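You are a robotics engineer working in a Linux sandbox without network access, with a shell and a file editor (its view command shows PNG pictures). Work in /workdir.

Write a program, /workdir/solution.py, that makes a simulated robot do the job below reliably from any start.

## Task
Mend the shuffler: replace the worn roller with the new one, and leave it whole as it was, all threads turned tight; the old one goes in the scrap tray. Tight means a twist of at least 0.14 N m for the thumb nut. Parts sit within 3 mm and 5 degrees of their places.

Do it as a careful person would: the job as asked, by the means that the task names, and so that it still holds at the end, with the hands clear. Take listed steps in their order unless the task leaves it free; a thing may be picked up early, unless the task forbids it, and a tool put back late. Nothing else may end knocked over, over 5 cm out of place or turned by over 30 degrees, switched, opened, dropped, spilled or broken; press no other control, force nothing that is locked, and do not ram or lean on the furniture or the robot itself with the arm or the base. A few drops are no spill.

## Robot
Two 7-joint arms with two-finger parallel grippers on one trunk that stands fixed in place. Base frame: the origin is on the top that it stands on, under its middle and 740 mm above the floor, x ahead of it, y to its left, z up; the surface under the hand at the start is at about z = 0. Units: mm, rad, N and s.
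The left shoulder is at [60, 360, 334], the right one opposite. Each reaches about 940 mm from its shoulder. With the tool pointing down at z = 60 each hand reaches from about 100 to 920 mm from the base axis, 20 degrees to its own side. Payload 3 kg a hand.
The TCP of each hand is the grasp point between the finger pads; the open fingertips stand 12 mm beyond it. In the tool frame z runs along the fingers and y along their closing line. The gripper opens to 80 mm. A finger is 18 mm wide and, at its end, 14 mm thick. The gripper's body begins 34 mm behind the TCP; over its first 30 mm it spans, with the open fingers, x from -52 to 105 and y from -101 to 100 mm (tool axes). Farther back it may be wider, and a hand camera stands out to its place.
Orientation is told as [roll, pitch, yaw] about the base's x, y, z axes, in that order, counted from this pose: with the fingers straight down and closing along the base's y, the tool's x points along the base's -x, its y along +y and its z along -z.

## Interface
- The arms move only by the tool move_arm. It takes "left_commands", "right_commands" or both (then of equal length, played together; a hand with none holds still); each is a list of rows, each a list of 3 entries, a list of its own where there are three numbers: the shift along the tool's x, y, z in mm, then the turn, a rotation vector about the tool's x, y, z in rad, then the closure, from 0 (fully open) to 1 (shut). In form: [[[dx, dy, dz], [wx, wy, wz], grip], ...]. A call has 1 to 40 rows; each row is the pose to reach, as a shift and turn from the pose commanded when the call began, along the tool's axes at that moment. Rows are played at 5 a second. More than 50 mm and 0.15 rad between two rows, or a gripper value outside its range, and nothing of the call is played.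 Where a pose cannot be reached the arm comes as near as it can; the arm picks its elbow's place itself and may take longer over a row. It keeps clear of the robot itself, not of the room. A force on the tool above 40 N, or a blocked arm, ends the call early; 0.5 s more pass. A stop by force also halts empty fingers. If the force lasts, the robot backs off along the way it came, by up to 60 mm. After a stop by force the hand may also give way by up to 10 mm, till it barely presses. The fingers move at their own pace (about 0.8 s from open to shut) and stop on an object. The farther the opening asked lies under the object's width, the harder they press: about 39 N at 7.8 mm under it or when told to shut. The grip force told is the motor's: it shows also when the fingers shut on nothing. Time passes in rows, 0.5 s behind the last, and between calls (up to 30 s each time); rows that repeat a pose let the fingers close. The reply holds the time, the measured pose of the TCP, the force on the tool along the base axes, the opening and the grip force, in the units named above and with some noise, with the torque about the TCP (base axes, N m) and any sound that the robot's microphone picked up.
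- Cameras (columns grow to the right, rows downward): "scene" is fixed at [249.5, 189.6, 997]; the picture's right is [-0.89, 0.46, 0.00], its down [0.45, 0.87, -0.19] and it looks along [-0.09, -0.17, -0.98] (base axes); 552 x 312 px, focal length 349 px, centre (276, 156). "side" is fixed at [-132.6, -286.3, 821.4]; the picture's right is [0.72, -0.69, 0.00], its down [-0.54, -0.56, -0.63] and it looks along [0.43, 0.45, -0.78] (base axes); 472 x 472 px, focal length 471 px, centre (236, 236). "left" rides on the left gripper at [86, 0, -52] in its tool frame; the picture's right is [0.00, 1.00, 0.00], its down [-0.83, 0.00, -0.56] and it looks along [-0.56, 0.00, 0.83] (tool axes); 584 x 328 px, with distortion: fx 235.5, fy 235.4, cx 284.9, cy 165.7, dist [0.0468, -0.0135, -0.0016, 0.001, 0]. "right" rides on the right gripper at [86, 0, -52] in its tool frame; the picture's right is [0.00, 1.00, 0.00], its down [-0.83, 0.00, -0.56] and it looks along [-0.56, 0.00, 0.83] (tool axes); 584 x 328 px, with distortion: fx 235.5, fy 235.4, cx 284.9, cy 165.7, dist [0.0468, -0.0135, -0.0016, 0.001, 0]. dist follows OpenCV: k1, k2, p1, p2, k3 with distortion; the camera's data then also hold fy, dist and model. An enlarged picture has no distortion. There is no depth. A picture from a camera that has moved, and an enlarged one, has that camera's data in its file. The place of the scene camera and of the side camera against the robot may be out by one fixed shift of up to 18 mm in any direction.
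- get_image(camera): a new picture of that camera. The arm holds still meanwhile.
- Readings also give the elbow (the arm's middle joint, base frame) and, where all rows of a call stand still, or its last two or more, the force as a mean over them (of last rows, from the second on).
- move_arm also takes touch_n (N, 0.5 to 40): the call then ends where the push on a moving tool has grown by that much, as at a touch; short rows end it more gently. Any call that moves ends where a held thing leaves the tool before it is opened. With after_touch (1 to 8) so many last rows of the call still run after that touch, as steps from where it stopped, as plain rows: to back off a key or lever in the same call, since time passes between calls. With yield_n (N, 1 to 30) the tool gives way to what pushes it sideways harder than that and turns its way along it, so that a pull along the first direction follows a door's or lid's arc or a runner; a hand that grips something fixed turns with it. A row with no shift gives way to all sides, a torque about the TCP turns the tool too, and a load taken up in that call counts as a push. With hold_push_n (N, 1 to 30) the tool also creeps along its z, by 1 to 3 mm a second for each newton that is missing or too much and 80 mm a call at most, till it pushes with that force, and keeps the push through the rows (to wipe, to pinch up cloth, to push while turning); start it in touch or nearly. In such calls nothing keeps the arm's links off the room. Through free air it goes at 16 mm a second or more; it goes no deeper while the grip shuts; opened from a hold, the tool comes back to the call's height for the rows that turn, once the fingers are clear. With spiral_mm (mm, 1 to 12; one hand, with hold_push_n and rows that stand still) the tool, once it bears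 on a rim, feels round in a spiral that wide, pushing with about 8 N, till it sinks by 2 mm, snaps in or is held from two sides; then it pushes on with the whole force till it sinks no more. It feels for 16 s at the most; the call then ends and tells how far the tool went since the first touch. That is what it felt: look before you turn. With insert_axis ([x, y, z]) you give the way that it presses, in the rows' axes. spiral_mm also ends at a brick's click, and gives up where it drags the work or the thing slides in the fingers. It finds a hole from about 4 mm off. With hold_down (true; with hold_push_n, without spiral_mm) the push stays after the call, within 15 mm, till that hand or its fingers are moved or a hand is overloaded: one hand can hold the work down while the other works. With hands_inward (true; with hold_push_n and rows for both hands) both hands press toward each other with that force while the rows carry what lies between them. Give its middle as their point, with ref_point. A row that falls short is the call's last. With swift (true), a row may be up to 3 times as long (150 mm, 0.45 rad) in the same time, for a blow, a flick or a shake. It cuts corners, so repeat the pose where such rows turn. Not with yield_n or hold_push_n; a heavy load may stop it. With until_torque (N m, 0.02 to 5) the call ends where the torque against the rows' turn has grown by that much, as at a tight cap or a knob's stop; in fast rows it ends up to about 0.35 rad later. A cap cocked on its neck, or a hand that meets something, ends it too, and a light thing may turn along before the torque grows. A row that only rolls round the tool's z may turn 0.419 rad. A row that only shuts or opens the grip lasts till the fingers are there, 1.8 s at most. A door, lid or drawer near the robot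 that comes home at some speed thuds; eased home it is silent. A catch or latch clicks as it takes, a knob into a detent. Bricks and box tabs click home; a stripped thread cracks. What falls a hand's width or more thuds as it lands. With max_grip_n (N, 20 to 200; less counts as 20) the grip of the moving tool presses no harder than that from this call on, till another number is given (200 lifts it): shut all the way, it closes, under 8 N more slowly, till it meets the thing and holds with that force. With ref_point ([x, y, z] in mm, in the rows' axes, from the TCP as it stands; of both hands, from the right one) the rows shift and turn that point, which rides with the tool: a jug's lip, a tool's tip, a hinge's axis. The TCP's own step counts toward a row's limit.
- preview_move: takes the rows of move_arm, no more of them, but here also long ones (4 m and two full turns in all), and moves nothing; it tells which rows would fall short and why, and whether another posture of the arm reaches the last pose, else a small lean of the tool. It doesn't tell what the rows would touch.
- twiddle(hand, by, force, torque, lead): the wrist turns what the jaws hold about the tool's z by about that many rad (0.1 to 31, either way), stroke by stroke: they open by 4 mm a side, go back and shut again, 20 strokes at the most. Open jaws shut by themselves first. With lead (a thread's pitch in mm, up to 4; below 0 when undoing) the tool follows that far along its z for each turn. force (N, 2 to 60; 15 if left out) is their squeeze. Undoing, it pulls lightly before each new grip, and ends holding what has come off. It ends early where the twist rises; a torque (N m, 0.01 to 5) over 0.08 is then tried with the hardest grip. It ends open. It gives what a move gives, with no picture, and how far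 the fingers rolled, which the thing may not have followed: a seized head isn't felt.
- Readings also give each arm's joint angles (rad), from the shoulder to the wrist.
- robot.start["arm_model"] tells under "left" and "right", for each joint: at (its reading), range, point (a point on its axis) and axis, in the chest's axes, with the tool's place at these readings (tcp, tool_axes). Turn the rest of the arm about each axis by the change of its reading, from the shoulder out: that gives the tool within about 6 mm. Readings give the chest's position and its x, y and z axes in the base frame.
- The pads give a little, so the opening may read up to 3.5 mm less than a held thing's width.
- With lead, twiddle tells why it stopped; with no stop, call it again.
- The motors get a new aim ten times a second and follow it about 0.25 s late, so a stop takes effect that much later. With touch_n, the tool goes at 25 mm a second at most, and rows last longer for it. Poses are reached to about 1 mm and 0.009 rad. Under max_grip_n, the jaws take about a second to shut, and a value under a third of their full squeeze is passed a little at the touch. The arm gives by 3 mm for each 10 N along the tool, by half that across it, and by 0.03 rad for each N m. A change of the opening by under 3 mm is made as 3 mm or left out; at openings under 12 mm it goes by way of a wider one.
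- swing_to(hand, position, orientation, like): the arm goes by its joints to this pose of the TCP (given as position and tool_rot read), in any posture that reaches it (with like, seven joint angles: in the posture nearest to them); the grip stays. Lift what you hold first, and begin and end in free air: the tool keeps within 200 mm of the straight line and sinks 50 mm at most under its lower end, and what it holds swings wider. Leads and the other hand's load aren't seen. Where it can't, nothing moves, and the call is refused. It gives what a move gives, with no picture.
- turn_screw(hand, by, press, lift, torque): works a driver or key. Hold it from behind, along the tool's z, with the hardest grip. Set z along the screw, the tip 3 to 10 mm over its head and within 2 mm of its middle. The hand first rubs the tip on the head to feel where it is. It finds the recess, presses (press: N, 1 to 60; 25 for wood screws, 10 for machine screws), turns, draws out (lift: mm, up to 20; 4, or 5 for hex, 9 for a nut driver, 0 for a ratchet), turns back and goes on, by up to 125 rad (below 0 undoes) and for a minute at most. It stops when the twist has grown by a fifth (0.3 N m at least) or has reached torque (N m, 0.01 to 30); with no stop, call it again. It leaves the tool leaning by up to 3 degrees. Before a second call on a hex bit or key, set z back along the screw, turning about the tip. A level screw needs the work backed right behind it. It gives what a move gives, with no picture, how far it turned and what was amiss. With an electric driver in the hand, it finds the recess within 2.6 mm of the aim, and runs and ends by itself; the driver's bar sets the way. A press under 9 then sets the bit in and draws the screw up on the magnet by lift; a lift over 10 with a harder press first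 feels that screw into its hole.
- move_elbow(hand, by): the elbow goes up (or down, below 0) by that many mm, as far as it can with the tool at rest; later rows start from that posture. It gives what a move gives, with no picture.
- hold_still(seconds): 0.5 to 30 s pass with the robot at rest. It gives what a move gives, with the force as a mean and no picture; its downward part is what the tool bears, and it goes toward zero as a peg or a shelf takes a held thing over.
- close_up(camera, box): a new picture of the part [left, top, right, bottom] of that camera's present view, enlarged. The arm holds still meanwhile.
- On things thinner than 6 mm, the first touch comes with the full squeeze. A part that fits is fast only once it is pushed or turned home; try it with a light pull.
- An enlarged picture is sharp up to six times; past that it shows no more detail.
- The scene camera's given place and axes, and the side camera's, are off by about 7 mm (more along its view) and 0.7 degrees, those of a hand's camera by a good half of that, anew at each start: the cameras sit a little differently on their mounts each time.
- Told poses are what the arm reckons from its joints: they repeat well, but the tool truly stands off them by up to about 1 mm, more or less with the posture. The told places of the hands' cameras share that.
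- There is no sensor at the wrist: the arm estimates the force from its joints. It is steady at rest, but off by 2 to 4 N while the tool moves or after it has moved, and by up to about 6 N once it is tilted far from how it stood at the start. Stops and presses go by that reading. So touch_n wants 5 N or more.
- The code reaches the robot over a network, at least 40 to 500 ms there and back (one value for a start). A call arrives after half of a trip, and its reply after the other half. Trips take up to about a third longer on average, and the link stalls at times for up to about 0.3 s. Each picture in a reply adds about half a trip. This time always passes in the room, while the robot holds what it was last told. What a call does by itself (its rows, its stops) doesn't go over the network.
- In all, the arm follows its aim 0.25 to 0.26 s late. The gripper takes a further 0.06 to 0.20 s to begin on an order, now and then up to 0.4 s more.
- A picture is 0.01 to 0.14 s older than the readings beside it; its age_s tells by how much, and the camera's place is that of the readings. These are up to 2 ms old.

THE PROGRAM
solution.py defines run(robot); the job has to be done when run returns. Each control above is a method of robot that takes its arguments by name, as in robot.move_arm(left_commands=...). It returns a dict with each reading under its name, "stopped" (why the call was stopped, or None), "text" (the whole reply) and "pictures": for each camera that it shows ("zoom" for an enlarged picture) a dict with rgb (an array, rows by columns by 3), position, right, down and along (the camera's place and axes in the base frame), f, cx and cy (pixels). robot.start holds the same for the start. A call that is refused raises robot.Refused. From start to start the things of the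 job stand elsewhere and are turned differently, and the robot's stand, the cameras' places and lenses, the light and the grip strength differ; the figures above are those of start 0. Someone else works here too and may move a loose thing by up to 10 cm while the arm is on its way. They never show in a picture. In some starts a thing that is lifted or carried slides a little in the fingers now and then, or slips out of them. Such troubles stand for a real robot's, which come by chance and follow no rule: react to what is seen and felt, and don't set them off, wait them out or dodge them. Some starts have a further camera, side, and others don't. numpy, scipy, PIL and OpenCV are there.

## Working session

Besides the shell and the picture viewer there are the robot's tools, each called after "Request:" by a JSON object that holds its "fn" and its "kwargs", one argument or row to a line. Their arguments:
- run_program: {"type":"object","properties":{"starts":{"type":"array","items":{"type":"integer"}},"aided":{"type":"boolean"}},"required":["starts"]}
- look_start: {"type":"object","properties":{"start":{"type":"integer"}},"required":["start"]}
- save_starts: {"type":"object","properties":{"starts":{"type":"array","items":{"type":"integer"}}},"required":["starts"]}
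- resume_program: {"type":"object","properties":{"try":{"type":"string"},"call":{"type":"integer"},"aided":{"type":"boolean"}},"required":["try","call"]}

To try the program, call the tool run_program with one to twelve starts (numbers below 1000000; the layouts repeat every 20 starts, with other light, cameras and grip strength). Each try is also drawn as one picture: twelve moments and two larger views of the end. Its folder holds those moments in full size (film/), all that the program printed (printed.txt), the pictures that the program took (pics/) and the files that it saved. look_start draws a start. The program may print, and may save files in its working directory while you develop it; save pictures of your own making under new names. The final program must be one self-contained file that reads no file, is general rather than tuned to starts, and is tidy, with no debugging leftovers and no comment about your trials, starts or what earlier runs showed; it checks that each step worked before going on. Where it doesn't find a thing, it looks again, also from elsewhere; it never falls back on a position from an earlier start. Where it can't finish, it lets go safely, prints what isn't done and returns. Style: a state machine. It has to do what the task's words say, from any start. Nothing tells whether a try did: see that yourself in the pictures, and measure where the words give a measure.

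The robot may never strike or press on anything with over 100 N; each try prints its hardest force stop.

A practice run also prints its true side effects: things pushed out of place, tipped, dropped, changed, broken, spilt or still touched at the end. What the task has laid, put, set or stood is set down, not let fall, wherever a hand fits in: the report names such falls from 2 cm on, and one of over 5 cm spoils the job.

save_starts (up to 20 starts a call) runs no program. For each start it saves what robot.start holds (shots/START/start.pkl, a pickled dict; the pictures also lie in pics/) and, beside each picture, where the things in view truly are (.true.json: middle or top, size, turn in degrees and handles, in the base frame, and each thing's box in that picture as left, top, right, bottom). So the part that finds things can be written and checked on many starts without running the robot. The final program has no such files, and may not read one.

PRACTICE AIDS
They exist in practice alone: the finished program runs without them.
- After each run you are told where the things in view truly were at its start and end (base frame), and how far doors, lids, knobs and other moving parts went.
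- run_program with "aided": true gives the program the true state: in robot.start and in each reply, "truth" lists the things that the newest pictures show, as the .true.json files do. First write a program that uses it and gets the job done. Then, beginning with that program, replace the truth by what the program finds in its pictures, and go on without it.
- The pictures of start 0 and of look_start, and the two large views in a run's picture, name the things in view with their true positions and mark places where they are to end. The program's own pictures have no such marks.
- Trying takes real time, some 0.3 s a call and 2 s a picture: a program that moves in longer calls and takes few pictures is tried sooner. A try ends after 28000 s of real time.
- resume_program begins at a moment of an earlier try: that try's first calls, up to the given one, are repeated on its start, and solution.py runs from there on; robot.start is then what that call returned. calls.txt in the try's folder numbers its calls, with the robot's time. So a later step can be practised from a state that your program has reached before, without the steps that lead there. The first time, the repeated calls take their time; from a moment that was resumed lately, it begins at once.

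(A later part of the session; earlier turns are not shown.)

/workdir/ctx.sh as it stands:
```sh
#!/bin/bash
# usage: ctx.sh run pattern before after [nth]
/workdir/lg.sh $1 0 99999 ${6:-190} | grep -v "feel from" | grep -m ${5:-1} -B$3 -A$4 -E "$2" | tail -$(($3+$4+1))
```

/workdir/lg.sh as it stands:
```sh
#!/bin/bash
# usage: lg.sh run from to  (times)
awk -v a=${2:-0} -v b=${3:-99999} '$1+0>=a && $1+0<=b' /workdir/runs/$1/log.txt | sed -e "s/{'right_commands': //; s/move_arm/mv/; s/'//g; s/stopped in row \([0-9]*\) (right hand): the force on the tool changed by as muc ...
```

Request:
{"fn": "run_program", "kwargs": {
  "starts": [23,35,36,38,200001,200014,200022,200032,200037,200005,200010,200018],
  "aided": true
}}

```text
start 23: the program ran to its end; ended at 1297 s after 521 calls; force stops 0; side effects: none; picture: runs/021_start23/film.png
truly, at the start (base frame, mm): card shuffler middle [228.0, 97.0, 46.0], turned -141.0 degrees; card feeder middle [264.0, 126.0, 90.0], turned -141.0 degrees; feed roller middle [283.0, 142.0, 69.0], turned -141.0 degrees; new roller middle [216.0, 288.0, 19.0], turned -70.0 degrees; thumb nut middle [228.0, 172.0, 91.0], turned -141.0 degrees; thumb nut middle [301.0, 82.0, 91.0], turned -141.0 degrees; worn roller middle [244.0, 111.0, 69.0], turned -141.0 degrees; scrap tray top [255.0, -200.0, 4.0], turned -90.0 degrees; leaflet middle [598.0, 137.0, 133.0], turned -92.0 degrees
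truly, at the end (base frame, mm): card shuffler middle [225.0, 92.0, 46.0], turned -142.0 degrees; card feeder middle [261.0, 121.0, 90.0], turned -142.0 degrees; feed roller middle [281.0, 136.0, 69.0], turned -142.0 degrees; new roller middle [242.0, 106.0, 69.0], turned -142.0 degrees; thumb nut middle [226.0, 167.0, 91.0], turned -179.0 degrees; thumb nut middle [297.0, 75.0, 91.0], turned 47.0 degrees; worn roller middle [252.0, -184.0, 15.0], turned -49.0 degrees; scrap tray top [255.0, -200.0, 4.0], turned -90.0 degrees; scrap tray middle [255.0, -200.0, 13.0], turned -90.0 degrees
While screwing the thumb nuts tight: the thumb nut slipped out of the fingers.
The shuffler is mended.

start 35: the program ran to its end; ended at 1339 s after 478 calls; force stops 0; side effects: none; picture: runs/021_start35/film.png
truly, at the start (base frame, mm): card shuffler middle [328.0, 75.0, 46.0], turned -73.0 degrees; card feeder middle [314.0, 119.0, 90.0], turned -73.0 degrees; feed roller middle [307.0, 143.0, 69.0], turned -73.0 degrees; new roller middle [193.0, 294.0, 19.0], turned -92.0 degrees; thumb nut middle [259.0, 103.0, 91.0], turned -73.0 degrees; thumb nut middle [370.0, 137.0, 91.0], turned -73.0 degrees; worn roller middle [321.0, 96.0, 69.0], turned -73.0 degrees; scrap tray top [305.0, -150.0, 4.0], turned -90.0 degrees; leaflet middle [586.0, 136.0, 133.0], turned -97.0 degrees; scrap tray middle [305.0, -150.0, 13.0], turned -90.0 degrees
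truly, at the end (base frame, mm): card shuffler middle [324.0, 72.0, 46.0], turned -71.0 degrees; card feeder middle [310.0, 116.0, 90.0], turned -71.0 degrees; feed roller middle [302.0, 140.0, 69.0], turned -71.0 degrees; new roller middle [318.0, 93.0, 69.0], turned 108.0 degrees; thumb nut middle [254.0, 98.0, 91.0], turned 61.0 degrees; thumb nut middle [364.0, 135.0, 91.0], turned 99.0 degrees; worn roller middle [304.0, -151.0, 15.0], turned -50.0 degrees; scrap tray top [305.0, -150.0, 4.0], turned -90.0 degrees; scrap tray middle [305.0, -150.0, 13.0], turned -90.0 degrees; leaflet middle [586.0, 136.0, 133.0], turned -97.0 degrees
The shuffler is mended.

start 36: the program ran to its end; ended at 1333 s after 502 calls; force stops 0; side effects: none; picture: runs/021_start36/film.png
truly, at the start (base frame, mm): card shuffler middle [402.0, 170.0, 46.0], turned -117.0 degrees; card feeder middle [423.0, 211.0, 90.0], turned -117.0 degrees; feed roller middle [435.0, 234.0, 69.0], turned -117.0 degrees; new roller middle [171.0, 269.0, 19.0], turned -67.0 degrees; thumb nut middle [372.0, 238.0, 91.0], turned -117.0 degrees; thumb nut middle [475.0, 186.0, 91.0], turned -117.0 degrees; worn roller middle [412.0, 189.0, 69.0], turned -117.0 degrees; scrap tray top [305.0, -100.0, 4.0], turned -90.0 degrees; leaflet middle [645.0, 264.0, 133.0], turned -91.0 degrees; scrap tray middle [305.0, -100.0, 13.0], turned -90.0 degrees; roller rest middle [170.0, 270.0, 11.0], turned -67.0 degrees
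truly, at the end (base frame, mm): card shuffler middle [401.0, 168.0, 46.0], turned -117.0 degrees; card feeder middle [423.0, 209.0, 90.0], turned -117.0 degrees; feed roller middle [434.0, 232.0, 69.0], turned -117.0 degrees; new roller middle [411.0, 188.0, 69.0], turned -117.0 degrees; thumb nut middle [371.0, 236.0, 91.0], turned -142.0 degrees; thumb nut middle [474.0, 184.0, 91.0], turned -140.0 degrees; worn roller middle [305.0, -100.0, 15.0], turned -110.0 degrees; scrap tray top [305.0, -100.0, 4.0], turned -90.0 degrees; scrap tray middle [305.0, -100.0, 13.0], turned -90.0 degrees
While fitting the new roller: the new roller has to be taken another way.
The shuffler is mended.

start 38: the program ran to its end; ended at 780 s after 256 calls; force stops 0; side effects: none; picture: runs/021_start38/film.png
truly, at the start (base frame, mm): card shuffler middle [308.0, 166.0, 46.0], turned -118.0 degrees; card feeder middle [330.0, 207.0, 90.0], turned -118.0 degrees; feed roller middle [342.0, 229.0, 69.0], turned -118.0 degrees; new roller middle [194.0, 418.0, 19.0], turned -118.0 degrees; thumb nut middle [279.0, 235.0, 91.0], turned -118.0 degrees; thumb nut middle [381.0, 180.0, 91.0], turned -118.0 degrees; worn roller middle [318.0, 185.0, 69.0], turned -118.0 degrees; scrap tray top [305.0, -50.0, 4.0], turned -90.0 degrees; leaflet middle [585.0, 95.0, 133.0], turned -105.0 degrees; scrap tray middle [305.0, -50.0, 13.0], turned -90.0 degrees; roller rest middle [194.0, 418.0, 11.0], turned -118.0 degrees
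truly, at the end (base frame, mm): card shuffler middle [307.0, 166.0, 46.0], turned -118.0 degrees; card feeder middle [522.0, -321.0, 15.0], turned -108.0 degrees; feed roller middle [340.0, 229.0, 69.0], turned -118.0 degrees; new roller middle [194.0, 418.0, 19.0], turned -118.0 degrees; thumb nut middle [419.0, -140.0, 12.0], turned 32.0 degrees; thumb nut middle [439.0, -221.0, 12.0], turned -27.0 degrees; worn roller middle [317.0, 185.0, 69.0], turned -118.0 degrees; scrap tray top [305.0, -50.0, 4.0], turned -90.0 degrees; scrap tray middle [305.0, -50.0, 13.0], turned -90.0 degrees; leaflet middle [585.0, 95.0, 133.0], turned -105.0 degrees; roller rest middle [194.0, 418.0, 11.0], turned -118.0 degrees
While taking off the thumb nuts: the thumb nut slipped out of the fingers.
While putting the worn roller in the scrap tray: the worn roller slipped out of the fingers.
ds, thing.key, parts, middle[2] - MIDDLE + thing.levels[-1])
                   ~~~~~~^^^^^^^^^^^^^^^^^^^^^^^^^^^^^^^^^^^^^^^^^^^^^^^^^^^^^^^^^^^^^^^^^^^^^^^^^^^^^^^^^
  File "solution.py", line 1839, in search
    T, score = _search(pictures, solids, key, *a, **k)
               ~~~~~~~^^^^^^^^^^^^^^^^^^^^^^^^^^^^^^^^
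  File "solution.py", line 528, in search
    points[rim, 2] = tinted[length(points[rim, None, :2] - tinted[:, :2]).argmin(axis=1), 2]
                            ~~~~~~~~~~~~~~~~~~~~~~~~~~~~~~~~~~~~~~~~~~~~~~~~~~~~^^^^^^^^
ValueError: attempt to get argmin of an empty sequence

start 200001: the program ran to its end; ended at 1030 s after 648 calls; force stops 0; side effects: none; picture: runs/021_start200001/film.png
truly, at the start (base frame, mm): card shuffler middle [174.0, 101.0, 46.0], turned -91.0 degrees; card feeder middle [175.0, 147.0, 90.0], turned -91.0 degrees; feed roller middle [175.0, 172.0, 69.0], turned -91.0 degrees; new roller middle [265.0, 297.0, 19.0], turned -82.0 degrees; thumb nut middle [117.0, 149.0, 91.0], turned -91.0 degrees; thumb nut middle [233.0, 147.0, 91.0], turned -91.0 degrees; worn roller middle [174.0, 122.0, 69.0], turned -91.0 degrees; scrap tray top [205.0, -200.0, 4.0], turned -90.0 degrees; leaflet middle [493.0, 184.0, 133.0], turned -76.0 degrees; roller rest middle [265.0, 298.0, 11.0], turned -82.0 degrees
truly, at the end (base frame, mm): card shuffler middle [172.0, 100.0, 46.0], turned -90.0 degrees; card feeder middle [173.0, 146.0, 90.0], turned -90.0 degrees; feed roller middle [173.0, 172.0, 69.0], turned -90.0 degrees; new roller middle [265.0, 297.0, 19.0], turned -82.0 degrees; thumb nut middle [229.0, 93.0, 66.0], turned 140.0 degrees; thumb nut middle [231.0, 147.0, 91.0], turned -90.0 degrees; worn roller middle [173.0, 122.0, 69.0], turned -90.0 degrees; scrap tray top [205.0, -200.0, 4.0], turned -90.0 degrees; leaflet middle [493.0, 184.0, 133.0], turned -76.0 degrees; scrap tray middle [205.0, -200.0, 13.0], turned -90.0 degrees
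While taking off the thumb nuts: the thumb nut slipped out of the fingers.
While taking off the thumb nuts: a thumb nut does not stand upright yet.
While taking off the thumb nuts: the thumb nut does not lie as it did.
While taking off the thumb nuts: a thumb nut does not stand upright yet.
stands after round 0
While taking off the thumb nuts: the thumb nut slipped out of the fingers.
While taking off the thumb nuts: the fingers met something at the thumb nut.
While taking off the thumb nuts: the thumb nut is not where it was.
While taking off the thumb nuts: the thumb nut sticks.
While taking off the thumb nuts: the thumb nut does not lie as it did.
While taking off the thumb nuts: the thumb nut sticks.
While taking off the thumb nuts: the thumb nut does not lie as it did.
While taking off the thumb nuts: the fingers met something at the thumb nut.
While taking off the thumb nuts: the fingers met something at the thumb nut.
While taking off the thumb nuts: the fingers met something at the thumb nut.
While taking off the thumb nuts: the fingers met something at the thumb nut.
While taking off the thumb nuts: the fingers met something at the thumb nut.
Not done: taking off the thumb nuts; taking off the card feeder; putting the worn roller in the scrap tray; fitting the new roller; putting the card feeder back; screwing the thumb nuts tight; checking the work.

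start 200014: the program ran to its end; ended at 704 s after 363 calls; force stops 0; side effects: none; picture: runs/021_start200014/film.png
truly, at the start (base frame, mm): card shuffler middle [349.0, 133.0, 46.0], turned -109.0 degrees; card feeder middle [365.0, 176.0, 90.0], turned -109.0 degrees; feed roller middle [373.0, 200.0, 69.0], turned -109.0 degrees; new roller middle [375.0, 320.0, 19.0], turned -110.0 degrees; thumb nut middle [310.0, 196.0, 91.0], turned -109.0 degrees; thumb nut middle [420.0, 158.0, 91.0], turned -109.0 degrees; worn roller middle [356.0, 153.0, 69.0], turned -109.0 degrees; scrap tray top [305.0, -150.0, 4.0], turned -90.0 degrees; leaflet middle [602.0, 237.0, 133.0], turned -101.0 degrees; roller rest middle [375.0, 321.0, 11.0], turned -110.0 degrees
truly, at the end (base frame, mm): card shuffler middle [348.0, 132.0, 46.0], turned -109.0 degrees; card feeder middle [363.0, 176.0, 90.0], turned -109.0 degrees; feed roller middle [371.0, 200.0, 69.0], turned -109.0 degrees; new roller middle [375.0, 320.0, 19.0], turned -110.0 degrees; thumb nut middle [328.0, 43.0, 26.0], turned 75.0 degrees; thumb nut middle [418.0, 158.0, 91.0], turned -109.0 degrees; worn roller middle [355.0, 153.0, 69.0], turned -109.0 degrees; scrap tray top [305.0, -150.0, 4.0], turned -90.0 degrees; scrap tray middle [305.0, -150.0, 13.0], turned -90.0 degrees
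While taking off the thumb nuts: the thumb nut slipped out of the fingers.
While taking off the thumb nuts: the thumb nut is not where it was.
While taking off the thumb nuts: the thumb nut is not where it was.
While taking off the thumb nuts: the thumb nut is not where it was.
While taking off the thumb nuts: the thumb nut is not where it was.
While taking off the thumb nuts: the thumb nut is not where it was.
While taking off the thumb nuts: the thumb nut is not where it was.
While taking off the thumb nuts: the thumb nut is not where it was.
While taking off the thumb nuts: the thumb nut is not where it was.
While taking off the thumb nuts: the thumb nut is not where it was.
While taking off the thumb nuts: the thumb nut is not where it was.
While taking off the thumb nuts: the thumb nut is not where it was.
While taking off the thumb nuts: the thumb nut is not where it was.
While taking off the thumb nuts: the thumb nut is not where it was.
While taking off the thumb nuts: the thumb nut is not where it was.
While taking off the thumb nuts: the thumb nut is not where it was.
Not done: taking off the thumb nuts; taking off the card feeder; putting the worn roller in the scrap tray; fitting the new roller; putting the card feeder back; screwing the thumb nuts tight; checking the work.

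start 200022: the program ran to its end; ended at 1360 s after 454 calls; force stops 0; side effects: none; picture: runs/021_start200022/film.png
truly, at the start (base frame, mm): card shuffler middle [389.0, 54.0, 46.0], turned -114.0 degrees; card feeder middle [408.0, 96.0, 90.0], turned -114.0 degrees; feed roller middle [418.0, 119.0, 69.0], turned -114.0 degrees; new roller middle [391.0, 243.0, 19.0], turned -103.0 degrees; thumb nut middle [355.0, 121.0, 91.0], turned -114.0 degrees; thumb nut middle [461.0, 73.0, 91.0], turned -114.0 degrees; worn roller middle [398.0, 73.0, 69.0], turned -114.0 degrees; scrap tray top [305.0, -200.0, 4.0], turned -90.0 degrees; leaflet middle [660.0, -31.0, 133.0], turned -90.0 degrees; roller rest middle [391.0, 244.0, 11.0], turned -103.0 degrees
truly, at the end (base frame, mm): card shuffler middle [390.0, 53.0, 46.0], turned -114.0 degrees; card feeder middle [409.0, 95.0, 90.0], turned -114.0 degrees; feed roller middle [420.0, 118.0, 69.0], turned -114.0 degrees; new roller middle [391.0, 243.0, 19.0], turned -103.0 degrees; thumb nut middle [356.0, 119.0, 91.0], turned -114.0 degrees; thumb nut middle [240.0, 40.0, 12.0], turned -161.0 degrees; worn roller middle [399.0, 72.0, 69.0], turned -114.0 degrees; scrap tray top [305.0, -200.0, 4.0], turned -90.0 degrees; scrap tray middle [305.0, -200.0, 13.0], turned -90.0 degrees; leaflet middle [660.0, -31.0, 133.0], turned -90.0 degrees
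While taking off the thumb nuts: the thumb nut slipped out of the fingers.
stands after round 0
While taking off the thumb nuts: the thumb nut slipped out of the fingers.
stands after round 1
While taking off the thumb nuts: the thumb nut slipped out of the fingers.
While taking off the thumb nuts: a thumb nut does not stand upright yet.
stands after round 2
While taking off the thumb nuts: the thumb nut slipped out of the fingers.
stands after round 3
The shuffler is mended.

start 200032: the program ran to its end; ended at 1523 s after 476 calls; force stops 0; side effects: none; picture: runs/021_start200032/film.png
truly, at the start (base frame, mm): card shuffler middle [220.0, 149.0, 46.0], turned -18.0 degrees; card feeder middle [176.0, 163.0, 90.0], turned -18.0 degrees; feed roller middle [152.0, 171.0, 69.0], turned -18.0 degrees; new roller middle [344.0, 323.0, 19.0], turned -85.0 degrees; thumb nut middle [157.0, 108.0, 91.0], turned -18.0 degrees; thumb nut middle [193.0, 219.0, 91.0], turned -18.0 degrees; worn roller middle [199.0, 156.0, 69.0], turned -18.0 degrees; scrap tray top [305.0, -150.0, 4.0], turned -90.0 degrees; leaflet middle [558.0, 179.0, 133.0], turned -100.0 degrees; roller rest middle [344.0, 324.0, 11.0], turned -85.0 degrees
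truly, at the end (base frame, mm): card shuffler middle [216.0, 152.0, 46.0], turned -16.0 degrees; card feeder middle [172.0, 164.0, 90.0], turned -16.0 degrees; feed roller middle [148.0, 172.0, 69.0], turned -16.0 degrees; new roller middle [344.0, 323.0, 19.0], turned -85.0 degrees; thumb nut middle [155.0, 109.0, 91.0], turned -16.0 degrees; thumb nut middle [360.0, 22.0, 12.0], turned -109.0 degrees; worn roller middle [196.0, 158.0, 69.0], turned -16.0 degrees; scrap tray top [305.0, -150.0, 4.0], turned -90.0 degrees; scrap tray middle [305.0, -150.0, 13.0], turned -90.0 degrees
While taking off the thumb nuts: the thumb nut slipped out of the fingers.
stands after round 0
While taking off the thumb nuts: the thumb nut slipped out of the fingers.
stands after round 1
While taking off the thumb nuts: the thumb nut slipped out of the fingers.
stands after round 2
While taking off the thumb nuts: the thumb nut slipped out of the fingers.
stands after round 3
The shuffler is mended.

start 200037: the program ran to its end; ended at 973 s after 349 calls; force stops 0; side effects: none; picture: runs/021_start200037/film.png
truly, at the start (base frame, mm): card shuffler middle [286.0, 81.0, 46.0], turned -82.0 degrees; card feeder middle [279.0, 127.0, 90.0], turned -82.0 degrees; feed roller middle [276.0, 152.0, 69.0], turned -82.0 degrees; new roller middle [232.0, 259.0, 19.0], turned -125.0 degrees; thumb nut middle [222.0, 120.0, 91.0], turned -82.0 degrees; thumb nut middle [337.0, 136.0, 91.0], turned -82.0 degrees; worn roller middle [283.0, 103.0, 69.0], turned -82.0 degrees; scrap tray top [205.0, -200.0, 4.0], turned -90.0 degrees; leaflet middle [545.0, -39.0, 133.0], turned -93.0 degrees
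truly, at the end (base frame, mm): card shuffler middle [273.0, 84.0, 46.0], turned -83.0 degrees; card feeder middle [268.0, 130.0, 90.0], turned -83.0 degrees; feed roller middle [265.0, 155.0, 69.0], turned -83.0 degrees; new roller middle [232.0, 259.0, 19.0], turned -125.0 degrees; thumb nut middle [209.0, 124.0, 91.0], turned -83.0 degrees; thumb nut middle [330.0, 119.0, 67.0], turned -162.0 degrees; worn roller middle [270.0, 106.0, 69.0], turned -83.0 degrees; scrap tray top [205.0, -200.0, 4.0], turned -90.0 degrees; leaflet middle [545.0, -39.0, 133.0], turned -93.0 degrees; scrap tray middle [205.0, -200.0, 13.0], turned -90.0 degrees
While taking off the thumb nuts: the thumb nut slipped out of the fingers.
While taking off the thumb nuts: the thumb nut sticks.
While taking off the thumb nuts: the thumb nut sticks.
While taking off the thumb nuts: the fingers did not get the thumb nut.
While taking off the thumb nuts: the thumb nut does not lie as it did.
While taking off the thumb nuts: there is no clear way there.
While taking off the thumb nuts: there is no clear way there.
While taking off the thumb nuts: there is no clear way there.
While taking off the thumb nuts: there is no clear way there.
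While taking off the thumb nuts: there is no clear way there.
While taking off the thumb nuts: there is no clear way there.
While taking off the thumb nuts: there is no clear way there.
While taking off the thumb nuts: there is no clear way there.
While taking off the thumb nuts: there is no clear way there.
While taking off the thumb nuts: there is no clear way there.
While taking off the thumb nuts: there is no clear way there.
Not done: taking off the thumb nuts; taking off the card feeder; putting the worn roller in the scrap tray; fitting the new roller; putting the card feeder back; screwing the thumb nuts tight; checking the work.

start 200005: the program ran to its end; ended at 883 s after 443 calls; force stops 3, the hardest at 83 N; side effects: none; picture: runs/021_start200005/film.png
truly, at the start (base frame, mm): card shuffler middle [268.0, 117.0, 46.0], turned -116.0 degrees; card feeder middle [288.0, 159.0, 90.0], turned -116.0 degrees; feed roller middle [300.0, 182.0, 69.0], turned -116.0 degrees; new roller middle [361.0, 333.0, 19.0], turned -57.0 degrees; thumb nut middle [237.0, 185.0, 91.0], turned -116.0 degrees; thumb nut middle [341.0, 134.0, 91.0], turned -116.0 degrees; worn roller middle [278.0, 137.0, 69.0], turned -116.0 degrees; scrap tray top [305.0, -150.0, 4.0], turned -90.0 degrees; leaflet middle [544.0, -20.0, 133.0], turned -84.0 degrees; roller rest middle [361.0, 334.0, 11.0], turned -57.0 degrees; scrap tray middle [305.0, -150.0, 13.0], turned -90.0 degrees
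truly, at the end (base frame, mm): card shuffler middle [263.0, 119.0, 46.0], turned -118.0 degrees; card feeder middle [284.0, 159.0, 90.0], turned -118.0 degrees; feed roller middle [296.0, 182.0, 69.0], turned -118.0 degrees; new roller middle [361.0, 333.0, 19.0], turned -57.0 degrees; thumb nut middle [268.0, 34.0, 26.0], turned 61.0 degrees; thumb nut middle [336.0, 133.0, 91.0], turned -118.0 degrees; worn roller middle [273.0, 138.0, 69.0], turned -118.0 degrees; scrap tray top [305.0, -150.0, 4.0], turned -90.0 degrees; leaflet middle [544.0, -20.0, 133.0], turned -84.0 degrees; scrap tray middle [305.0, -150.0, 13.0], turned -90.0 degrees
While taking off the thumb nuts: the thumb nut slipped out of the fingers.
While taking off the thumb nuts: the thumb nut does not lie as it did.
While taking off the thumb nuts: the thumb nut does not lie as it did.
While taking off the thumb nuts: the thumb nut slipped out of the fingers.
While taking off the thumb nuts: there is no clear way there.
While taking off the thumb nuts: the arm stopped on its way: stopped in row 10 (right hand): the force on the tool passed its limit at 75 N (the readings are from after the stop); the commanded pose is now the measured one.
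While taking off the thumb nuts: the thumb nut is not where it was.
While taking off the thumb nuts: the fingers met something at the thumb nut.
While taking off the thumb nuts: the thumb nut does not lie as it did.
While taking off the thumb nuts: the arm stopped on its way: stopped in row 8 (right hand): the force on the tool passed its limit at 65 N (the readings are from after the stop); the commanded pose is now the measured one.
While taking off the thumb nuts: the arm stopped on its way: stopped in row 19 (right hand): the force on the tool passed its limit at 83 N (the readings are from after the stop); the commanded pose is now the measured one.
While taking off the thumb nuts: the fingers met something at the thumb nut.
While taking off the thumb nuts: the thumb nut does not lie as it did.
While taking off the thumb nuts: there is no clear way there.
While taking off the thumb nuts: there is no clear way there.
While taking off the thumb nuts: there is no clear way there.
Not done: taking off the thumb nuts; taking off the card feeder; putting the worn roller in the scrap tray; fitting the new roller; putting the card feeder back; screwing the thumb nuts tight; checking the work.

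start 200010: the program ran to its end; ended at 648 s after 288 calls; force stops 0; side effects: none; picture: runs/021_start200010/film.png
truly, at the start (base frame, mm): card shuffler middle [243.0, 47.0, 46.0], turned -72.0 degrees; card feeder middle [228.0, 91.0, 90.0], turned -72.0 degrees; feed roller middle [220.0, 115.0, 69.0], turned -72.0 degrees; new roller middle [358.0, 271.0, 19.0], turned -56.0 degrees; thumb nut middle [173.0, 74.0, 91.0], turned -72.0 degrees; thumb nut middle [283.0, 110.0, 91.0], turned -72.0 degrees; worn roller middle [236.0, 68.0, 69.0], turned -72.0 degrees; scrap tray top [255.0, -200.0, 4.0], turned -90.0 degrees; leaflet middle [542.0, -23.0, 133.0], turned -75.0 degrees; roller rest middle [358.0, 271.0, 11.0], turned -56.0 degrees
truly, at the end (base frame, mm): card shuffler middle [239.0, 43.0, 46.0], turned -68.0 degrees; card feeder middle [222.0, 86.0, 90.0], turned -68.0 degrees; feed roller middle [212.0, 109.0, 69.0], turned -68.0 degrees; new roller middle [358.0, 271.0, 19.0], turned -56.0 degrees; thumb nut middle [292.0, -11.0, 28.0], turned 155.0 degrees; thumb nut middle [275.0, 108.0, 91.0], turned -68.0 degrees; worn roller middle [231.0, 63.0, 69.0], turned -68.0 degrees; scrap tray top [255.0, -200.0, 4.0], turned -90.0 degrees; leaflet middle [542.0, -23.0, 133.0], turned -75.0 degrees; scrap tray middle [255.0, -200.0, 13.0], turned -90.0 degrees
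While taking off the thumb nuts: the thumb nut slipped out of the fingers.
While taking off the thumb nuts: there is no clear way there.
While taking off the thumb nuts: there is no clear way there.
While taking off the thumb nuts: there is no clear way there.
While taking off the thumb nuts: there is no clear way there.
While taking off the thumb nuts: there is no clear way there.
While taking off the thumb nuts: there is no clear way there.
While taking off the thumb nuts: there is no clear way there.
While taking off the thumb nuts: there is no clear way there.
While taking off the thumb nuts: there is no clear way there.
While taking off the thumb nuts: there is no clear way there.
While taking off the thumb nuts: there is no clear way there.
While taking off the thumb nuts: there is no clear way there.
While taking off the thumb nuts: there is no clear way there.
While taking off the thumb nuts: there is no clear way there.
While taking off the thumb nuts: there is no clear way there.
Not done: taking off the thumb nuts; taking off the card feeder; putting the worn roller in the scrap tray; fitting the new roller; putting the card feeder back; screwing the thumb nuts tight; checking the work.

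start 200018: the program ran to its end; ended at 1056 s after 2917 calls; force stops 0; side effects: none; picture: runs/021_start200018/film.png
truly, at the start (base frame, mm): card shuffler middle [308.0, 166.0, 46.0], turned -118.0 degrees; card feeder middle [330.0, 207.0, 90.0], turned -118.0 degrees; feed roller middle [342.0, 229.0, 69.0], turned -118.0 degrees; new roller middle [194.0, 418.0, 19.0], turned -118.0 degrees; thumb nut middle [279.0, 235.0, 91.0], turned -118.0 degrees; thumb nut middle [381.0, 180.0, 91.0], turned -118.0 degrees; worn roller middle [318.0, 185.0, 69.0], turned -118.0 degrees; scrap tray top [305.0, -50.0, 4.0], turned -90.0 degrees; leaflet middle [585.0, 95.0, 133.0], turned -105.0 degrees; scrap tray middle [305.0, -50.0, 13.0], turned -90.0 degrees; roller rest middle [194.0, 418.0, 11.0], turned -118.0 degrees
truly, at the end (base frame, mm): card shuffler middle [307.0, 166.0, 46.0], turned -118.0 degrees; card feeder middle [329.0, 207.0, 90.0], turned -118.0 degrees; feed roller middle [341.0, 229.0, 69.0], turned -118.0 degrees; new roller middle [194.0, 418.0, 19.0], turned -118.0 degrees; thumb nut middle [368.0, 6.0, 12.0], turned -156.0 degrees; thumb nut middle [381.0, 180.0, 91.0], turned -118.0 degrees; worn roller middle [318.0, 185.0, 69.0], turned -118.0 degrees; scrap tray top [304.0, -50.0, 4.0], turned -90.0 degrees; scrap tray middle [304.0, -50.0, 13.0], turned -90.0 degrees; leaflet middle [589.0, 96.0, 133.0], turned -105.0 degrees
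While taking off the thumb nuts: the thumb nut slipped out of the fingers.
While taking off the thumb nuts: the fingers met something at the thumb nut.
While taking off the thumb nuts: a thumb nut does not stand upright yet.
While taking off the thumb nuts: there is no clear way there.
While taking off the thumb nuts: there is no clear way there.
While taking off the thumb nuts: there is no clear way there.
While taking off the thumb nuts: a thumb nut does not stand upright yet.
While taking off the thumb nuts: a thumb nut does not stand upright yet.
stands after round 0
While taking off the thumb nuts: the thumb nut slipped out of the fingers.
stands after round 1
While taking off the thumb nuts: the thumb nut slipped out of the fingers.
stands after round 2
While taking off the thumb nuts: the thumb nut slipped out of the fingers.
stands after round 3
The shuffler is mended.
```

```bash
cd /workdir; ./ctx.sh 021_start23 "slipped" 9 9 1 170| cut -c1-170; echo; ./ctx.sh 021_start38 "worn roller slipped" 12 22 1 200; grep -A0 "located" runs/021_start38/log.txt | cut -c1-200
```

```text
 777.8 #361 mv 16} -> [358.7, -0.7, 58.7] [-0.003, 0.003, 1.632] F [-0.2, 0.4, 0.3] w 38.1 0.1 el [211, -251, 601] 
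 778.9 fit129 thumb nut confirm pics 1 share 1.00 [359.3 -0.7 -0.1 0. -0. -86.5] d [ 0.32 -0.02 -0.07 0. -0.01 -0. ] 0.0s
 778.9 fit130 thumb nut confirm pics 3 share 0.91 [359.3 -0.4 -0.4 0. -0. -86.5] d [-0.31 0.01 -0.37 0.01 -0. 0. ] 0.1s
 780.1 #364 mv 2} -> [359.8, -0.2, 43.3] [-0.003, 0.003, 1.632] F [-1.8, 1.1, 0.8] w 38.1 0.0 el [220, -243, 593] 
 781.5 #365 mv 4, touch_n: 7.0} -> [359.2, -0.6, 23.3] [-0.002, -0.004, 1.63] F [0.4, 0.1, -0.1] w 38.1 0.0 el [231, -232, 581] 
 781.5 feel end err [-0.06 -0.24 -0.13 -0. -0. -0. ]
 781.5 grip [ 0. 0. 23.8 0. -0. 180. ] 38 [0. 0. 0.]
 783.0 #366 mv 2} -> [359.2, -0.6, 23.5] [0.005, -0.004, 1.63] F [1.4, 0.5, -0.2] w 20.9 39.3 el [232, -234, 580] 
 784.6 #367 mv 6, touch_n: 9.0} -> [359.0, -0.5, 45.3] [0.004, -0.004, 1.63] F [-0.9, 0.2, -0.2] w 0.0 30.1 el [221, -245, 594] >> stopped in row 6 (right hand): the held
 784.6 !! screw Retry(the thumb nut slipped out of the fingers)
 784.6 == RECOVER
 785.6 #368 mv 2} -> [358.7, -0.2, 75.1] [0.004, -0.004, 1.63] F [0.2, 0.3, 0.3] w 0.0 30.0 el [201, -260, 610] 
 787.0 #369 mv 2} -> [358.7, -0.1, 75.0] [0.004, -0.004, 1.63] F [0.2, 0.3, 0.4] w 40.0 0.1 el [201, -260, 610] 
 788.1 truth thumb nut [359, -1, 12] -87/0
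 788.1 fit131 shuffler confirm pics 1 share 0.85 [ 263.4 122.4 -0.4 -0. -0.1 -142.4] d [ 0.43 0.98 -0.42 -0.04 -0.07 -0.5 ] 0.1s
 788.1 fit132 shuffler confirm pics 1 share 0.82 [ 263.4 122.4 -0.4 -0. -0.1 -142.4] d [ 0.45 1. -0.42 -0.04 -0.07 -0.51] 0.1s
 788.1 fit133 shuffler confirm pics 1 share 0.84 [ 263.5 122.4 -0.3 -0. -0.1 -142.5] d [ 0.43 1.01 -0.33 -0.04 -0.08 -0.57] 0.1s
 791.4 #373 mv 10} -> [259.8, 147.6, 215.8] [0.002, 0.0, 1.628] F [-1.4, -0.5, 0.2] w 40.0 0.1 el [138, -255, 633] 
 792.5 fit134 shuffler confirm pics 1 share 0.89 [ 263.2 123.7 -0. 0.1 -0.1 -142. ] d [-0.62 -1.15 -0. 0.05 -0.06 0.46] 0.1s

 726.1 fit114 shuffler confirm pics 2 share 0.96 [ 327.6 207.1 0.1 -0.1 -0.1 -117.7] d [ 0.15 0.02 0.08 -0.07 -0.11 -0.02] 0.1s
 728.0 #222 mv 2} -> [299.3, 206.1, 212.2] [-0.002, 0.0, -3.057] F [-0.4, -0.4, -1.1] w 38.0 0.2 el [178, -213, 601] 
 733.1 #224 mv 20} -> [311.2, 191.9, 211.8] [-0.002, 0.004, 0.611] F [-1.1, -0.8, 0.0] w 38.0 0.1 el [145, -206, 609] 
 737.0 #225 mv 16} -> [316.7, 185.0, 109.0] [0.002, -0.005, -0.48] F [0.0, -1.1, -1.0] w 38.0 0.1 el [157, -163, 576] 
 738.2 fit115 shuffler confirm pics 1 share 0.87 [ 327.6 207.2 0. -0. -0.1 -117.7] d [-0.07 -0.07 0.04 -0.02 -0.05 -0.01] 0.1s
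 738.2 fit116 shuffler confirm pics 3 share 0.93 [ 327.6 207.2 0. -0.1 -0.1 -117.7] d [ 0.03 0.03 0.02 -0.07 -0.09 -0.01] 0.2s
 740.0 #228 mv 2} -> [316.7, 185.6, 93.4] [0.002, -0.005, -0.48] F [-1.8, -2.4, 1.2] w 38.0 0.0 el [157, -153, 567] 
 741.6 #229 mv 4, touch_n: 7.0} -> [315.8, 185.3, 73.9] [0.004, 0.003, -0.48] F [0.2, -1.5, 1.2] w 38.0 0.1 el [161, -145, 558] 
 741.6 feel end err [-0.42 -0.17 0.28 0. 0. 0. ]
 741.6 grip [-0. -0. 5. 0. -0. 90.] 38 [0. 0. 0.]
 743.1 #230 mv 2} -> [315.9, 185.1, 73.9] [-0.004, 0.005, -0.485] F [-0.9, -2.2, -0.2] w 20.6 37.0 el [162, -146, 559] 
 745.2 #231 mv 6, touch_n: 9.0} -> [316.2, 185.2, 95.7] [-0.002, 0.005, -0.485] F [-0.1, -1.2, -1.0] w 0.0 28.7 el [157, -155, 568] >> stopped in row 6 (right hand): the held thing left the tool; the 
 745.2 !! scrap Retry(the worn roller slipped out of the fingers)
 745.2 == RECOVER
 746.4 #232 mv 2} -> [316.2, 185.3, 125.7] [-0.004, 0.005, -0.485] F [-0.6, -0.7, -1.0] w 0.0 28.7 el [151, -169, 582] 
 747.9 #233 mv 2} -> [316.3, 185.2, 125.6] [-0.004, 0.005, -0.485] F [-0.5, -0.7, -1.1] w 40.0 0.0 el [151, -169, 582] 
 749.2 fit117 shuffler confirm pics 1 share 0.85 [ 327.7 207.2 -0.2 -0. -0. -117.6] d [-0.08 0.01 -0.25 -0.03 -0.03 0.11] 0.1s
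 751.6 #237 mv 5} -> [345.6, 197.4, 211.5] [0.0, -0.004, -0.487] F [-1.7, -1.2, -0.2] w 40.0 0.1 el [146, -191, 600] 
 752.9 fit118 shuffler confirm pics 1 share 0.98 [ 327.6 206.9 -0.1 -0. -0.1 -117.6] d [ 0.38 0.08 -0.1 -0.03 -0.06 -0.05] 0.1s
 758.5 #241 mv 20} -> [327.0, 191.6, 212.6] [0.005, -0.005, 2.149] F [-0.4, 0.1, -1.2] w 40.0 0.1 el [171, -213, 603] 
 762.6 #242 mv 17} -> [312.0, 185.8, 211.5] [0.004, 0.002, -2.058] F [-0.6, -0.2, -0.8] w 40.0 0.0 el [193, -232, 603] 
 763.8 fit119 shuffler confirm pics 1 share 0.98 [ 327.3 207.2 0.1 -0. -0.1 -117.6] d [-0.21 -0.35 0.12 -0.03 -0.06 0.02] 0.1s
 763.8 fit120 shuffler confirm pics 2 share 0.98 [ 327.4 207. 0.1 -0. -0.1 -117.5] d [ 0.16 0.12 0.05 -0. -0.08 0.05] 0.1s
 763.8 == LOCATE worn roller
 766.8 #246 mv 7} -> [315.9, 185.2, 159.0] [-0.006, 0.003, -2.058] F [-1.5, -0.7, 0.1] w 40.0 0.0 el [211, -216, 585] 
 772.4 #250 mv 15} -> [314.7, 185.3, 159.4] [0.004, 0.005, 2.653] F [-1.7, -1.3, -1.3] w 40.0 0.0 el [181, -201, 591] 
 778.0 #254 mv 15} -> [315.3, 186.1, 158.8] [-0.001, 0.003, 1.08] F [-1.4, -1.9, -0.6] w 40.0 0.2 el [155, -188, 595] 
 779.3 !! locate ValueError(attempt to get argmin of an empty sequence)
 779.3 located worn roller [ 316.3 185.1 66.1 0. 0. -117.8] None centre [316.3 185.1 66.1] tilt 0 
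 779.3 overlays up to 120
 779.3 !! recover ValueError(attempt to get argmin of an empty sequence)
 779.3 Traceback (most recent call last):
 File "solution.py", line 1916, in run
 Job(_Robot(robot)).run()
 ~~~~~~~~~~~~~~~~~~~~~~^^
  311.5    located thumb nut [277.1 234.4  84.7  -1.1  -0.  -12.3] None centre [277.2 234.6  96.6] tilt 1 
--
  779.3    located worn roller [ 316.3  185.1   66.1    0.     0.  -117.8] None centre [316.3 185.1  66.1] tilt 0 
```

```bash
cd /workdir; cat > ev.sh <<'E'
#!/bin/bash
# events only: ev.sh RUN t0 t1 [width]
/workdir/lg.sh $1 ${2:-0} ${3:-99999} 400 | grep -E "grip \[|!!|truth|located|== (DROP|LAY|REACH|SEAT)|STOP|passed its limit|feel end|thumb nut confirm|roller confirm" | grep -v "!! \(unscrew\|screw\|scrap\|fit_roller\|open\|close\)" | sed -e 's/card shuffler[^;]*; //; s/feed roller[^;]*; //; s/\(tilt [0-9]*\) .*/\1/; s/ pics 1//' | cut -c1-${4:-170}
E
chmod +x ev.sh; ./ev.sh 021_start200001 560 1030 | head -60; ./ev.sh 021_start200014 270 400
```

```text
 564.4 truth thumb nut [341, 19, 12] 54/0
 564.4 fit104 thumb nut confirm share 0.77 [341.8 18.8 -0.3 -0. -0. 53.9] d [-0.26 -2.17 -0.35 -0.01 -0. -0. ] 0.0s
 564.4 fit105 thumb nut confirm share 0.77 [341.8 18.8 -0.4 -0. -0. 53.9] d [-0.26 -2.17 -0.36 -0.01 -0. -0. ] 0.0s
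 564.4 fit106 thumb nut confirm share 0.77 [341.8 18.8 -0.4 -0. -0. 53.9] d [-0.26 -2.17 -0.35 -0.01 -0. -0. ] 0.1s
 564.4 == DROP TEST round 0
 578.6 == REACH_ROUND thumb nut
 584.0 fit111 thumb nut confirm share 0.88 [341.4 19. -0.8 0. 0. 53.9] d [-0.01 0.43 -0.76 0.01 0.01 0. ] 0.0s
 588.8 fit112 thumb nut confirm share 0.87 [341.6 19.1 -0.9 0. -0. 53.9] d [ 0.17 -0.1 -0.85 0.01 -0.01 0. ] 0.0s
 588.8 fit113 thumb nut confirm pics 2 share 0.88 [341.5 19.1 -0.7 0. 0. 53.9] d [-0.09 0.04 -0.71 0.02 0.02 0. ] 0.0s
 594.8 fit114 thumb nut confirm share 1.00 [341.6 18.7 0.2 -0. 0. 53.9] d [-0.26 -0.27 0.25 -0.01 0.02 -0. ] 0.0s
 594.8 fit115 thumb nut confirm pics 3 share 0.91 [341.7 19. -0.1 -0. 0. 53.9] d [ 0.31 0.04 -0.1 -0.01 0.03 0. ] 0.1s
 597.4 feel end err [ 0.65 0.21 0.4 -0. 0. 0. ]
 597.4 grip [ 0. 0. 23.8 0. -0. 0. ] 38 [0. 0. 0.]
 601.6 == SEAT shuffler
 602.7 truth thumb nut [342, 18, 56] 54/0
 610.5 !! INJECTED DROP at [194.1, 101.7, 171.5] row 24
 610.5 !! seat Retry(the thumb nut slipped out of the fingers)
 613.9 truth thumb nut [223, 93, 65] 180/74
 655.3 located thumb nut [211.7 92.9 62. 74.9 0. 90.5] None centre [223.2 93. 65.1] tilt 74
 655.3 == DROP TEST round 1
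 655.3 == REACH_ROUND thumb nut
 667.1 fit173 thumb nut confirm share 0.61 [211.8 94. 62.3 74.8 0.1 90.9] d [ 1.15 0.31 0.16 -0.14 0.33 -0. ] 0.0s
 671.9 fit174 thumb nut confirm share 0.73 [211.4 92.8 61.8 74.7 -0.1 90.2] d [-0.08 -0.09 -0.33 -0.19 -0.3 -0. ] 0.0s
 677.6 fit175 thumb nut confirm share 0.59 [211.7 93. 61.8 74.8 0. 90.6] d [ 0.09 -0.21 -0.03 -0.13 0.08 0. ] 0.0s
 680.6 feel end err [14.28 -2.67 14.79 -0. 0. -0.01]
 681.5 !! reach_round Retry(the fingers met something at the thumb nut)
 684.5 == DROP TEST round 1
 684.5 == REACH_ROUND thumb nut
 689.4 fit179 thumb nut confirm share 0.77 [211.4 92.8 61.8 74.6 -0.1 90.1] d [-0.1 -0.11 -0.36 -0.38 -0.46 -0. ] 0.0s
 699.3 fit180 thumb nut confirm share 0.62 [211.5 93. 61.8 74.9 -0.1 90.1] d [ 0.13 -0.09 -0.25 -0.07 -0.49 0. ] 0.0s
 712.0 fit181 thumb nut confirm share 0.28 [211.9 93.4 62. 74.6 0. 90.7] d [ 0.53 -0.02 0.17 -0.29 0.17 0. ] 0.0s
 712.0 !! reach_round Retry(the thumb nut is not where it was)
 715.1 == DROP TEST round 1
 715.1 == REACH_ROUND thumb nut
 719.1 fit183 thumb nut confirm share 0.74 [211.4 93.1 61.8 74.7 -0.1 90.3] d [ 0.24 -0.14 -0.38 -0.26 -0.25 0. ] 0.0s
 729.0 fit184 thumb nut confirm share 0.59 [211.7 92.9 61.9 74.7 -0.1 90.1] d [ 0.07 -0.06 -0.04 -0.21 -0.46 -0. ] 0.0s
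 736.1 fit185 thumb nut confirm share 0.71 [211.4 93.1 61.2 75.3 0. 90.5] d [ 0.23 -0.72 -0.48 0.35 0. -0. ] 0.0s
 738.6 feel end err [-0.31 0.17 -0.59 -0.01 -0. -0. ]
 738.6 grip [ 0.4 5.3 20.5 0. 48.6 86. ] 38 [-0.02 -0.25 0. ]
 747.6 truth card feeder [172, 146, 90] -90/0; thumb nut [222, 95, 65] 165/74; thumb nut [230, 146, 91] -90/0
 747.6 == DROP TEST round 1
 747.6 == REACH_ROUND thumb nut
 751.8 fit189 thumb nut confirm share 0.31 [211.7 93.1 61.9 74.9 0.1 90.8] d [ 0.24 -0.05 -0.04 -0.04 0.23 -0. ] 0.0s
 751.8 !! reach_round Retry(the thumb nut does not lie as it did)
 795.8 located thumb nut [211.5 98.3 61.6 73.6 0. 75.3] None centre [222.5 95.4 65. ] tilt 73
 795.8 == DROP TEST round 1
 795.8 == REACH_ROUND thumb nut
 807.1 fit245 thumb nut confirm share 0.60 [211.5 98.5 61.3 74.3 -0.1 75. ] d [ 0.12 -0.26 -0.15 0.76 -0.33 0. ] 0.0s
 817.1 fit246 thumb nut confirm share 0.84 [211.7 98.5 61.6 73.6 -0. 75.3] d [ 0.17 0.01 0.19 0.02 -0.01 0. ] 0.0s
 822.5 fit247 thumb nut confirm share 0.60 [211.7 98.5 61.2 74.1 0. 75.4] d [ 0.19 -0.43 0.09 0.52 0.11 0. ] 0.0s
 825.0 feel end err [-0.24 -0.05 0.07 -0. 0. -0.01]
 825.0 grip [ -0. 10.4 22.7 0. -24.9 -90. ] 38 [ 0. -0. 0.]
 835.1 truth thumb nut [229, 93, 66] 140/90; thumb nut [231, 147, 91] -90/0; worn roller [173, 122, 69] -90/11
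 835.1 == DROP TEST round 1
 835.1 == REACH_ROUND thumb nut
 839.9 fit251 thumb nut confirm share 0.17 [211.6 98.5 61.5 73.6 0. 75.3] d [ 0.19 -0.09 -0.02 0.06 0.06 -0. ] 0.0s
 839.9 !! reach_round Retry(the thumb nut does not lie as it did)
 887.7 located thumb nut [218.7 96.2 65.1 86.2 0. 75.9] None centre [230.2 93.3 65.9] tilt 86
 887.7 == DROP TEST round 1
 887.7 == REACH_ROUND thumb nut
 272.9 truth thumb nut [328, 43, 26] 75/76
 324.4 located thumb nut [325.7 32. 22.1 -78.3 -0. -14. ] None centre [328.6 43.3 24.6] tilt 78
 324.4 == DROP TEST round 0
 324.4 == REACH_ROUND thumb nut
 328.6 fit028 thumb nut confirm share 0.93 [325.2 32.6 22.7 -77.1 0.1 -14.4] d [-0.66 -0.41 0.57 1.19 0.41 -0. ] 0.0s
 333.5 fit029 thumb nut confirm share 0.99 [325.8 32.3 22.6 -77.5 0.1 -14.7] d [-0.05 -0.36 0.42 0.79 0.71 0. ] 0.0s
 343.3 fit030 thumb nut confirm share 0.00 [325.7 32. 22.1 -78.3 -0. -14. ] d [0. 0. 0. 0. 0. 0.] 0.0s
 343.3 !! reach_round Retry(the thumb nut is not where it was)
 346.5 == DROP TEST round 0
 346.5 == REACH_ROUND thumb nut
 349.8 fit034 thumb nut confirm share 0.71 [325.3 32.4 22.5 -78.3 0.1 -14.5] d [-0.52 -0.33 0.38 -0.07 0.52 0. ] 0.0s
 354.7 fit035 thumb nut confirm share 0.90 [325.5 32.4 22.2 -77.5 0.2 -14.8] d [-0.35 0.05 0.36 0.8 0.83 0. ] 0.0s
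 362.1 fit036 thumb nut confirm share 0.00 [325.7 32. 22.1 -78.3 -0. -14. ] d [0. 0. 0. 0. 0. 0.] 0.0s
 362.1 !! reach_round Retry(the thumb nut is not where it was)
 365.2 == DROP TEST round 0
 365.2 == REACH_ROUND thumb nut
 368.9 fit040 thumb nut confirm share 0.76 [325.3 32.5 22.5 -78.3 0.1 -14.4] d [-0.58 -0.31 0.48 -0.01 0.38 0. ] 0.0s
 373.8 fit041 thumb nut confirm share 0.92 [325.5 32.3 22.1 -77.4 0.2 -14.8] d [-0.28 0.05 0.23 0.85 0.77 0. ] 0.0s
 388.0 fit042 thumb nut confirm share 0.00 [325.7 32. 22.1 -78.3 -0. -14. ] d [0. 0. 0. 0. 0. 0.] 0.0s
 388.0 !! reach_round Retry(the thumb nut is not where it was)
 391.1 == DROP TEST round 0
 391.1 == REACH_ROUND thumb nut
 394.4 fit046 thumb nut confirm share 0.70 [325.3 32.5 22.4 -78.3 0.1 -14.5] d [-0.55 -0.22 0.41 -0.07 0.46 0. ] 0.0s
 399.2 fit047 thumb nut confirm share 0.84 [325.5 32.4 22.2 -77.2 0.2 -14.8] d [-0.37 -0.02 0.35 1.03 0.81 0. ] 0.0s
```

```bash
cd /workdir; ./ev.sh 021_start200005 270 900 | grep -v confirm | head -50; ./ctx.sh 021_start200005 "passed its limit" 4 0 1 200; ./ctx.sh 021_start200005 "at 83 N" 4 0 1 200
```

```text
 274.3 truth card feeder [287, 159, 90] -116/0; thumb nut [235, 184, 146] 71/0; thumb nut [339, 135, 91] -115/0; worn roller [276, 137, 69] -116/11
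 274.3 == LAY
 282.9 !! INJECTED DROP at [279.8, 118.7, 128.0] row 7
 282.9 !! lay Retry(the thumb nut slipped out of the fingers)
 286.4 truth thumb nut [272, 112, 90] -20/90
 319.1 located thumb nut [275.1 122.9 90.5 92.5 -0. -19. ] None centre [271.2 111.7 89.9] tilt 92
 319.1 == DROP TEST round 0
 319.1 == REACH_ROUND thumb nut
 335.8 !! reach_round Retry(the thumb nut does not lie as it did)
 365.9 located thumb nut [266.2 102.8 82.4 -33.4 -0. -31.4] None centre [269.6 108.4 92.4] tilt 33
 365.9 == DROP TEST round 0
 365.9 == REACH_ROUND thumb nut
 377.4 !! reach_round Retry(the thumb nut does not lie as it did)
 408.2 located thumb nut [275.3 122.5 89.4 90.1 -0. -19.6] None centre [271.3 111.3 89.4] tilt 90
 408.2 == DROP TEST round 0
 408.2 == REACH_ROUND thumb nut
 434.8 feel end err [-0.22 -0.47 0.8 0. -0. -0.01]
 434.8 grip [ 0. 11.8 19. 0. 64.3 90. ] 38 [-0. -0. 0.]
 442.7 truth thumb nut [275, 32, 26] 63/74
 490.2 located thumb nut [265. 38. 22.2 75.7 0. 61.6] None centre [275.2 32.6 25.2] tilt 75
 490.2 == DROP TEST round 0
 490.2 == REACH_ROUND thumb nut
 508.4 !! reach_round NoWay(there is no clear way there)
 520.2 == DROP TEST round 0
 520.2 == REACH_ROUND thumb nut
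 547.6 #236 mv 10} -> [282.6, 28.8, 85.5] [0.182, 0.004, 1.074] F [2.4, 0.4, 0.7] w 37.0 0.1 el [153, -239, 623] >> stopped in row 10 (right hand): the force on the tool 
 547.6 !! reach_round Retry(the arm stopped on its way: stopped in row 10 (right hand): the force on the tool passed its limit at 75 N (the readings are from after the st
 550.7 == DROP TEST round 0
 550.7 == REACH_ROUND thumb nut
 578.1 !! reach_round Retry(the thumb nut is not where it was)
 581.5 == DROP TEST round 0
 581.5 == REACH_ROUND thumb nut
 617.1 feel end err [ 8.43 -4.62 17.88 -0.01 -0.01 0. ]
 618.2 !! reach_round Retry(the fingers met something at the thumb nut)
 621.3 truth card feeder [286, 159, 90] -117/0; thumb nut [272, 33, 26] 62/74; thumb nut [338, 134, 91] -116/0; worn roller [275, 138, 69] -117/11
 621.3 == DROP TEST round 0
 621.3 == REACH_ROUND thumb nut
 635.1 !! reach_round Retry(the thumb nut does not lie as it did)
 668.0 located thumb nut [262. 38.6 21.4 74.6 0. 61.3] None centre [272.1 33.1 24.6] tilt 74
 668.0 == DROP TEST round 0
 668.0 == REACH_ROUND thumb nut
 706.1 #330 mv 8} -> [278.3, 29.6, 86.0] [0.195, 0.0, 1.07] F [0.4, -2.0, -1.3] w 39.0 0.0 el [162, -248, 623] >> stopped in row 8 (right hand): the force on the tool pas
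 706.1 !! reach_round Retry(the arm stopped on its way: stopped in row 8 (right hand): the force on the tool passed its limit at 65 N (the readings are from after the sto
 709.2 == DROP TEST round 0
 709.2 == REACH_ROUND thumb nut
 730.9 #345 mv 19} -> [279.1, 28.9, 85.6] [0.204, 0.003, 1.068] F [0.0, -3.5, -1.6] w 39.0 0.1 el [163, -247, 623] >> stopped in row 19 (right hand): the force on the too
 730.9 !! reach_round Retry(the arm stopped on its way: stopped in row 19 (right hand): the force on the tool passed its limit at 83 N (the readings are from after the st
 734.0 == DROP TEST round 0
 734.0 == REACH_ROUND thumb nut
 763.1 feel end err [ 4.18 -1.82 17.66 -0. 0. -0. ]
 532.9 #230 mv 17} -> [265.1, -10.0, 118.1] [-0.004, -0.002, -1.918] F [0.3, -1.1, -2.4] w 40.0 0.0 el [113, -283, 646] 
 534.0 fit241 thumb nut confirm pics 1 share 0.91 [264.6 37.5 22.5 75.2 0.1 62.1] d [-0.65 0.29 -0.07 -0.53 0.58 0. ] 0.0s
 535.2 #233 mv 2} -> [265.1, -9.9, 118.1] [-0.004, -0.002, -1.92] F [0.3, -1.0, -2.4] w 37.0 0.1 el [113, -283, 646] 
 545.0 #235 mv 21} -> [278.0, 21.4, 118.2] [0.16, 0.004, 1.731] F [2.3, -2.5, -1.3] w 37.0 0.0 el [134, -259, 636] 
 547.6 #236 mv 10} -> [282.6, 28.8, 85.5] [0.182, 0.004, 1.074] F [2.4, 0.4, 0.7] w 37.0 0.1 el [153, -239, 623] >> stopped in row 10 (right hand): the force on the tool passed its limit at 75 N (the 
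 713.3 fit317 thumb nut confirm pics 1 share 0.93 [261.9 38.6 21.3 74.6 0.2 62. ] d [-0.02 -0.1 -0.08 0.03 0.67 -0. ] 0.0s
 717.2 #340 mv 15} -> [312.9, 10.1, 117.5] [0.002, 0.0, -0.501] F [1.4, -1.4, -1.3] w 39.0 0.1 el [131, -262, 637] 
 718.4 fit318 thumb nut confirm pics 1 share 0.83 [261.9 38.1 21.6 74.5 0.1 61.8] d [-0.54 0.09 0.19 -0.08 0.45 0. ] 0.0s
 719.5 #343 mv 2} -> [312.9, 10.1, 117.5] [0.002, 0.0, -0.501] F [1.3, -1.5, -1.2] w 39.0 0.0 el [131, -262, 637] 
 730.9 #345 mv 19} -> [279.1, 28.9, 85.6] [0.204, 0.003, 1.068] F [0.0, -3.5, -1.6] w 39.0 0.1 el [163, -247, 623] >> stopped in row 19 (right hand): the force on the tool passed its limit at 83 N (th
```

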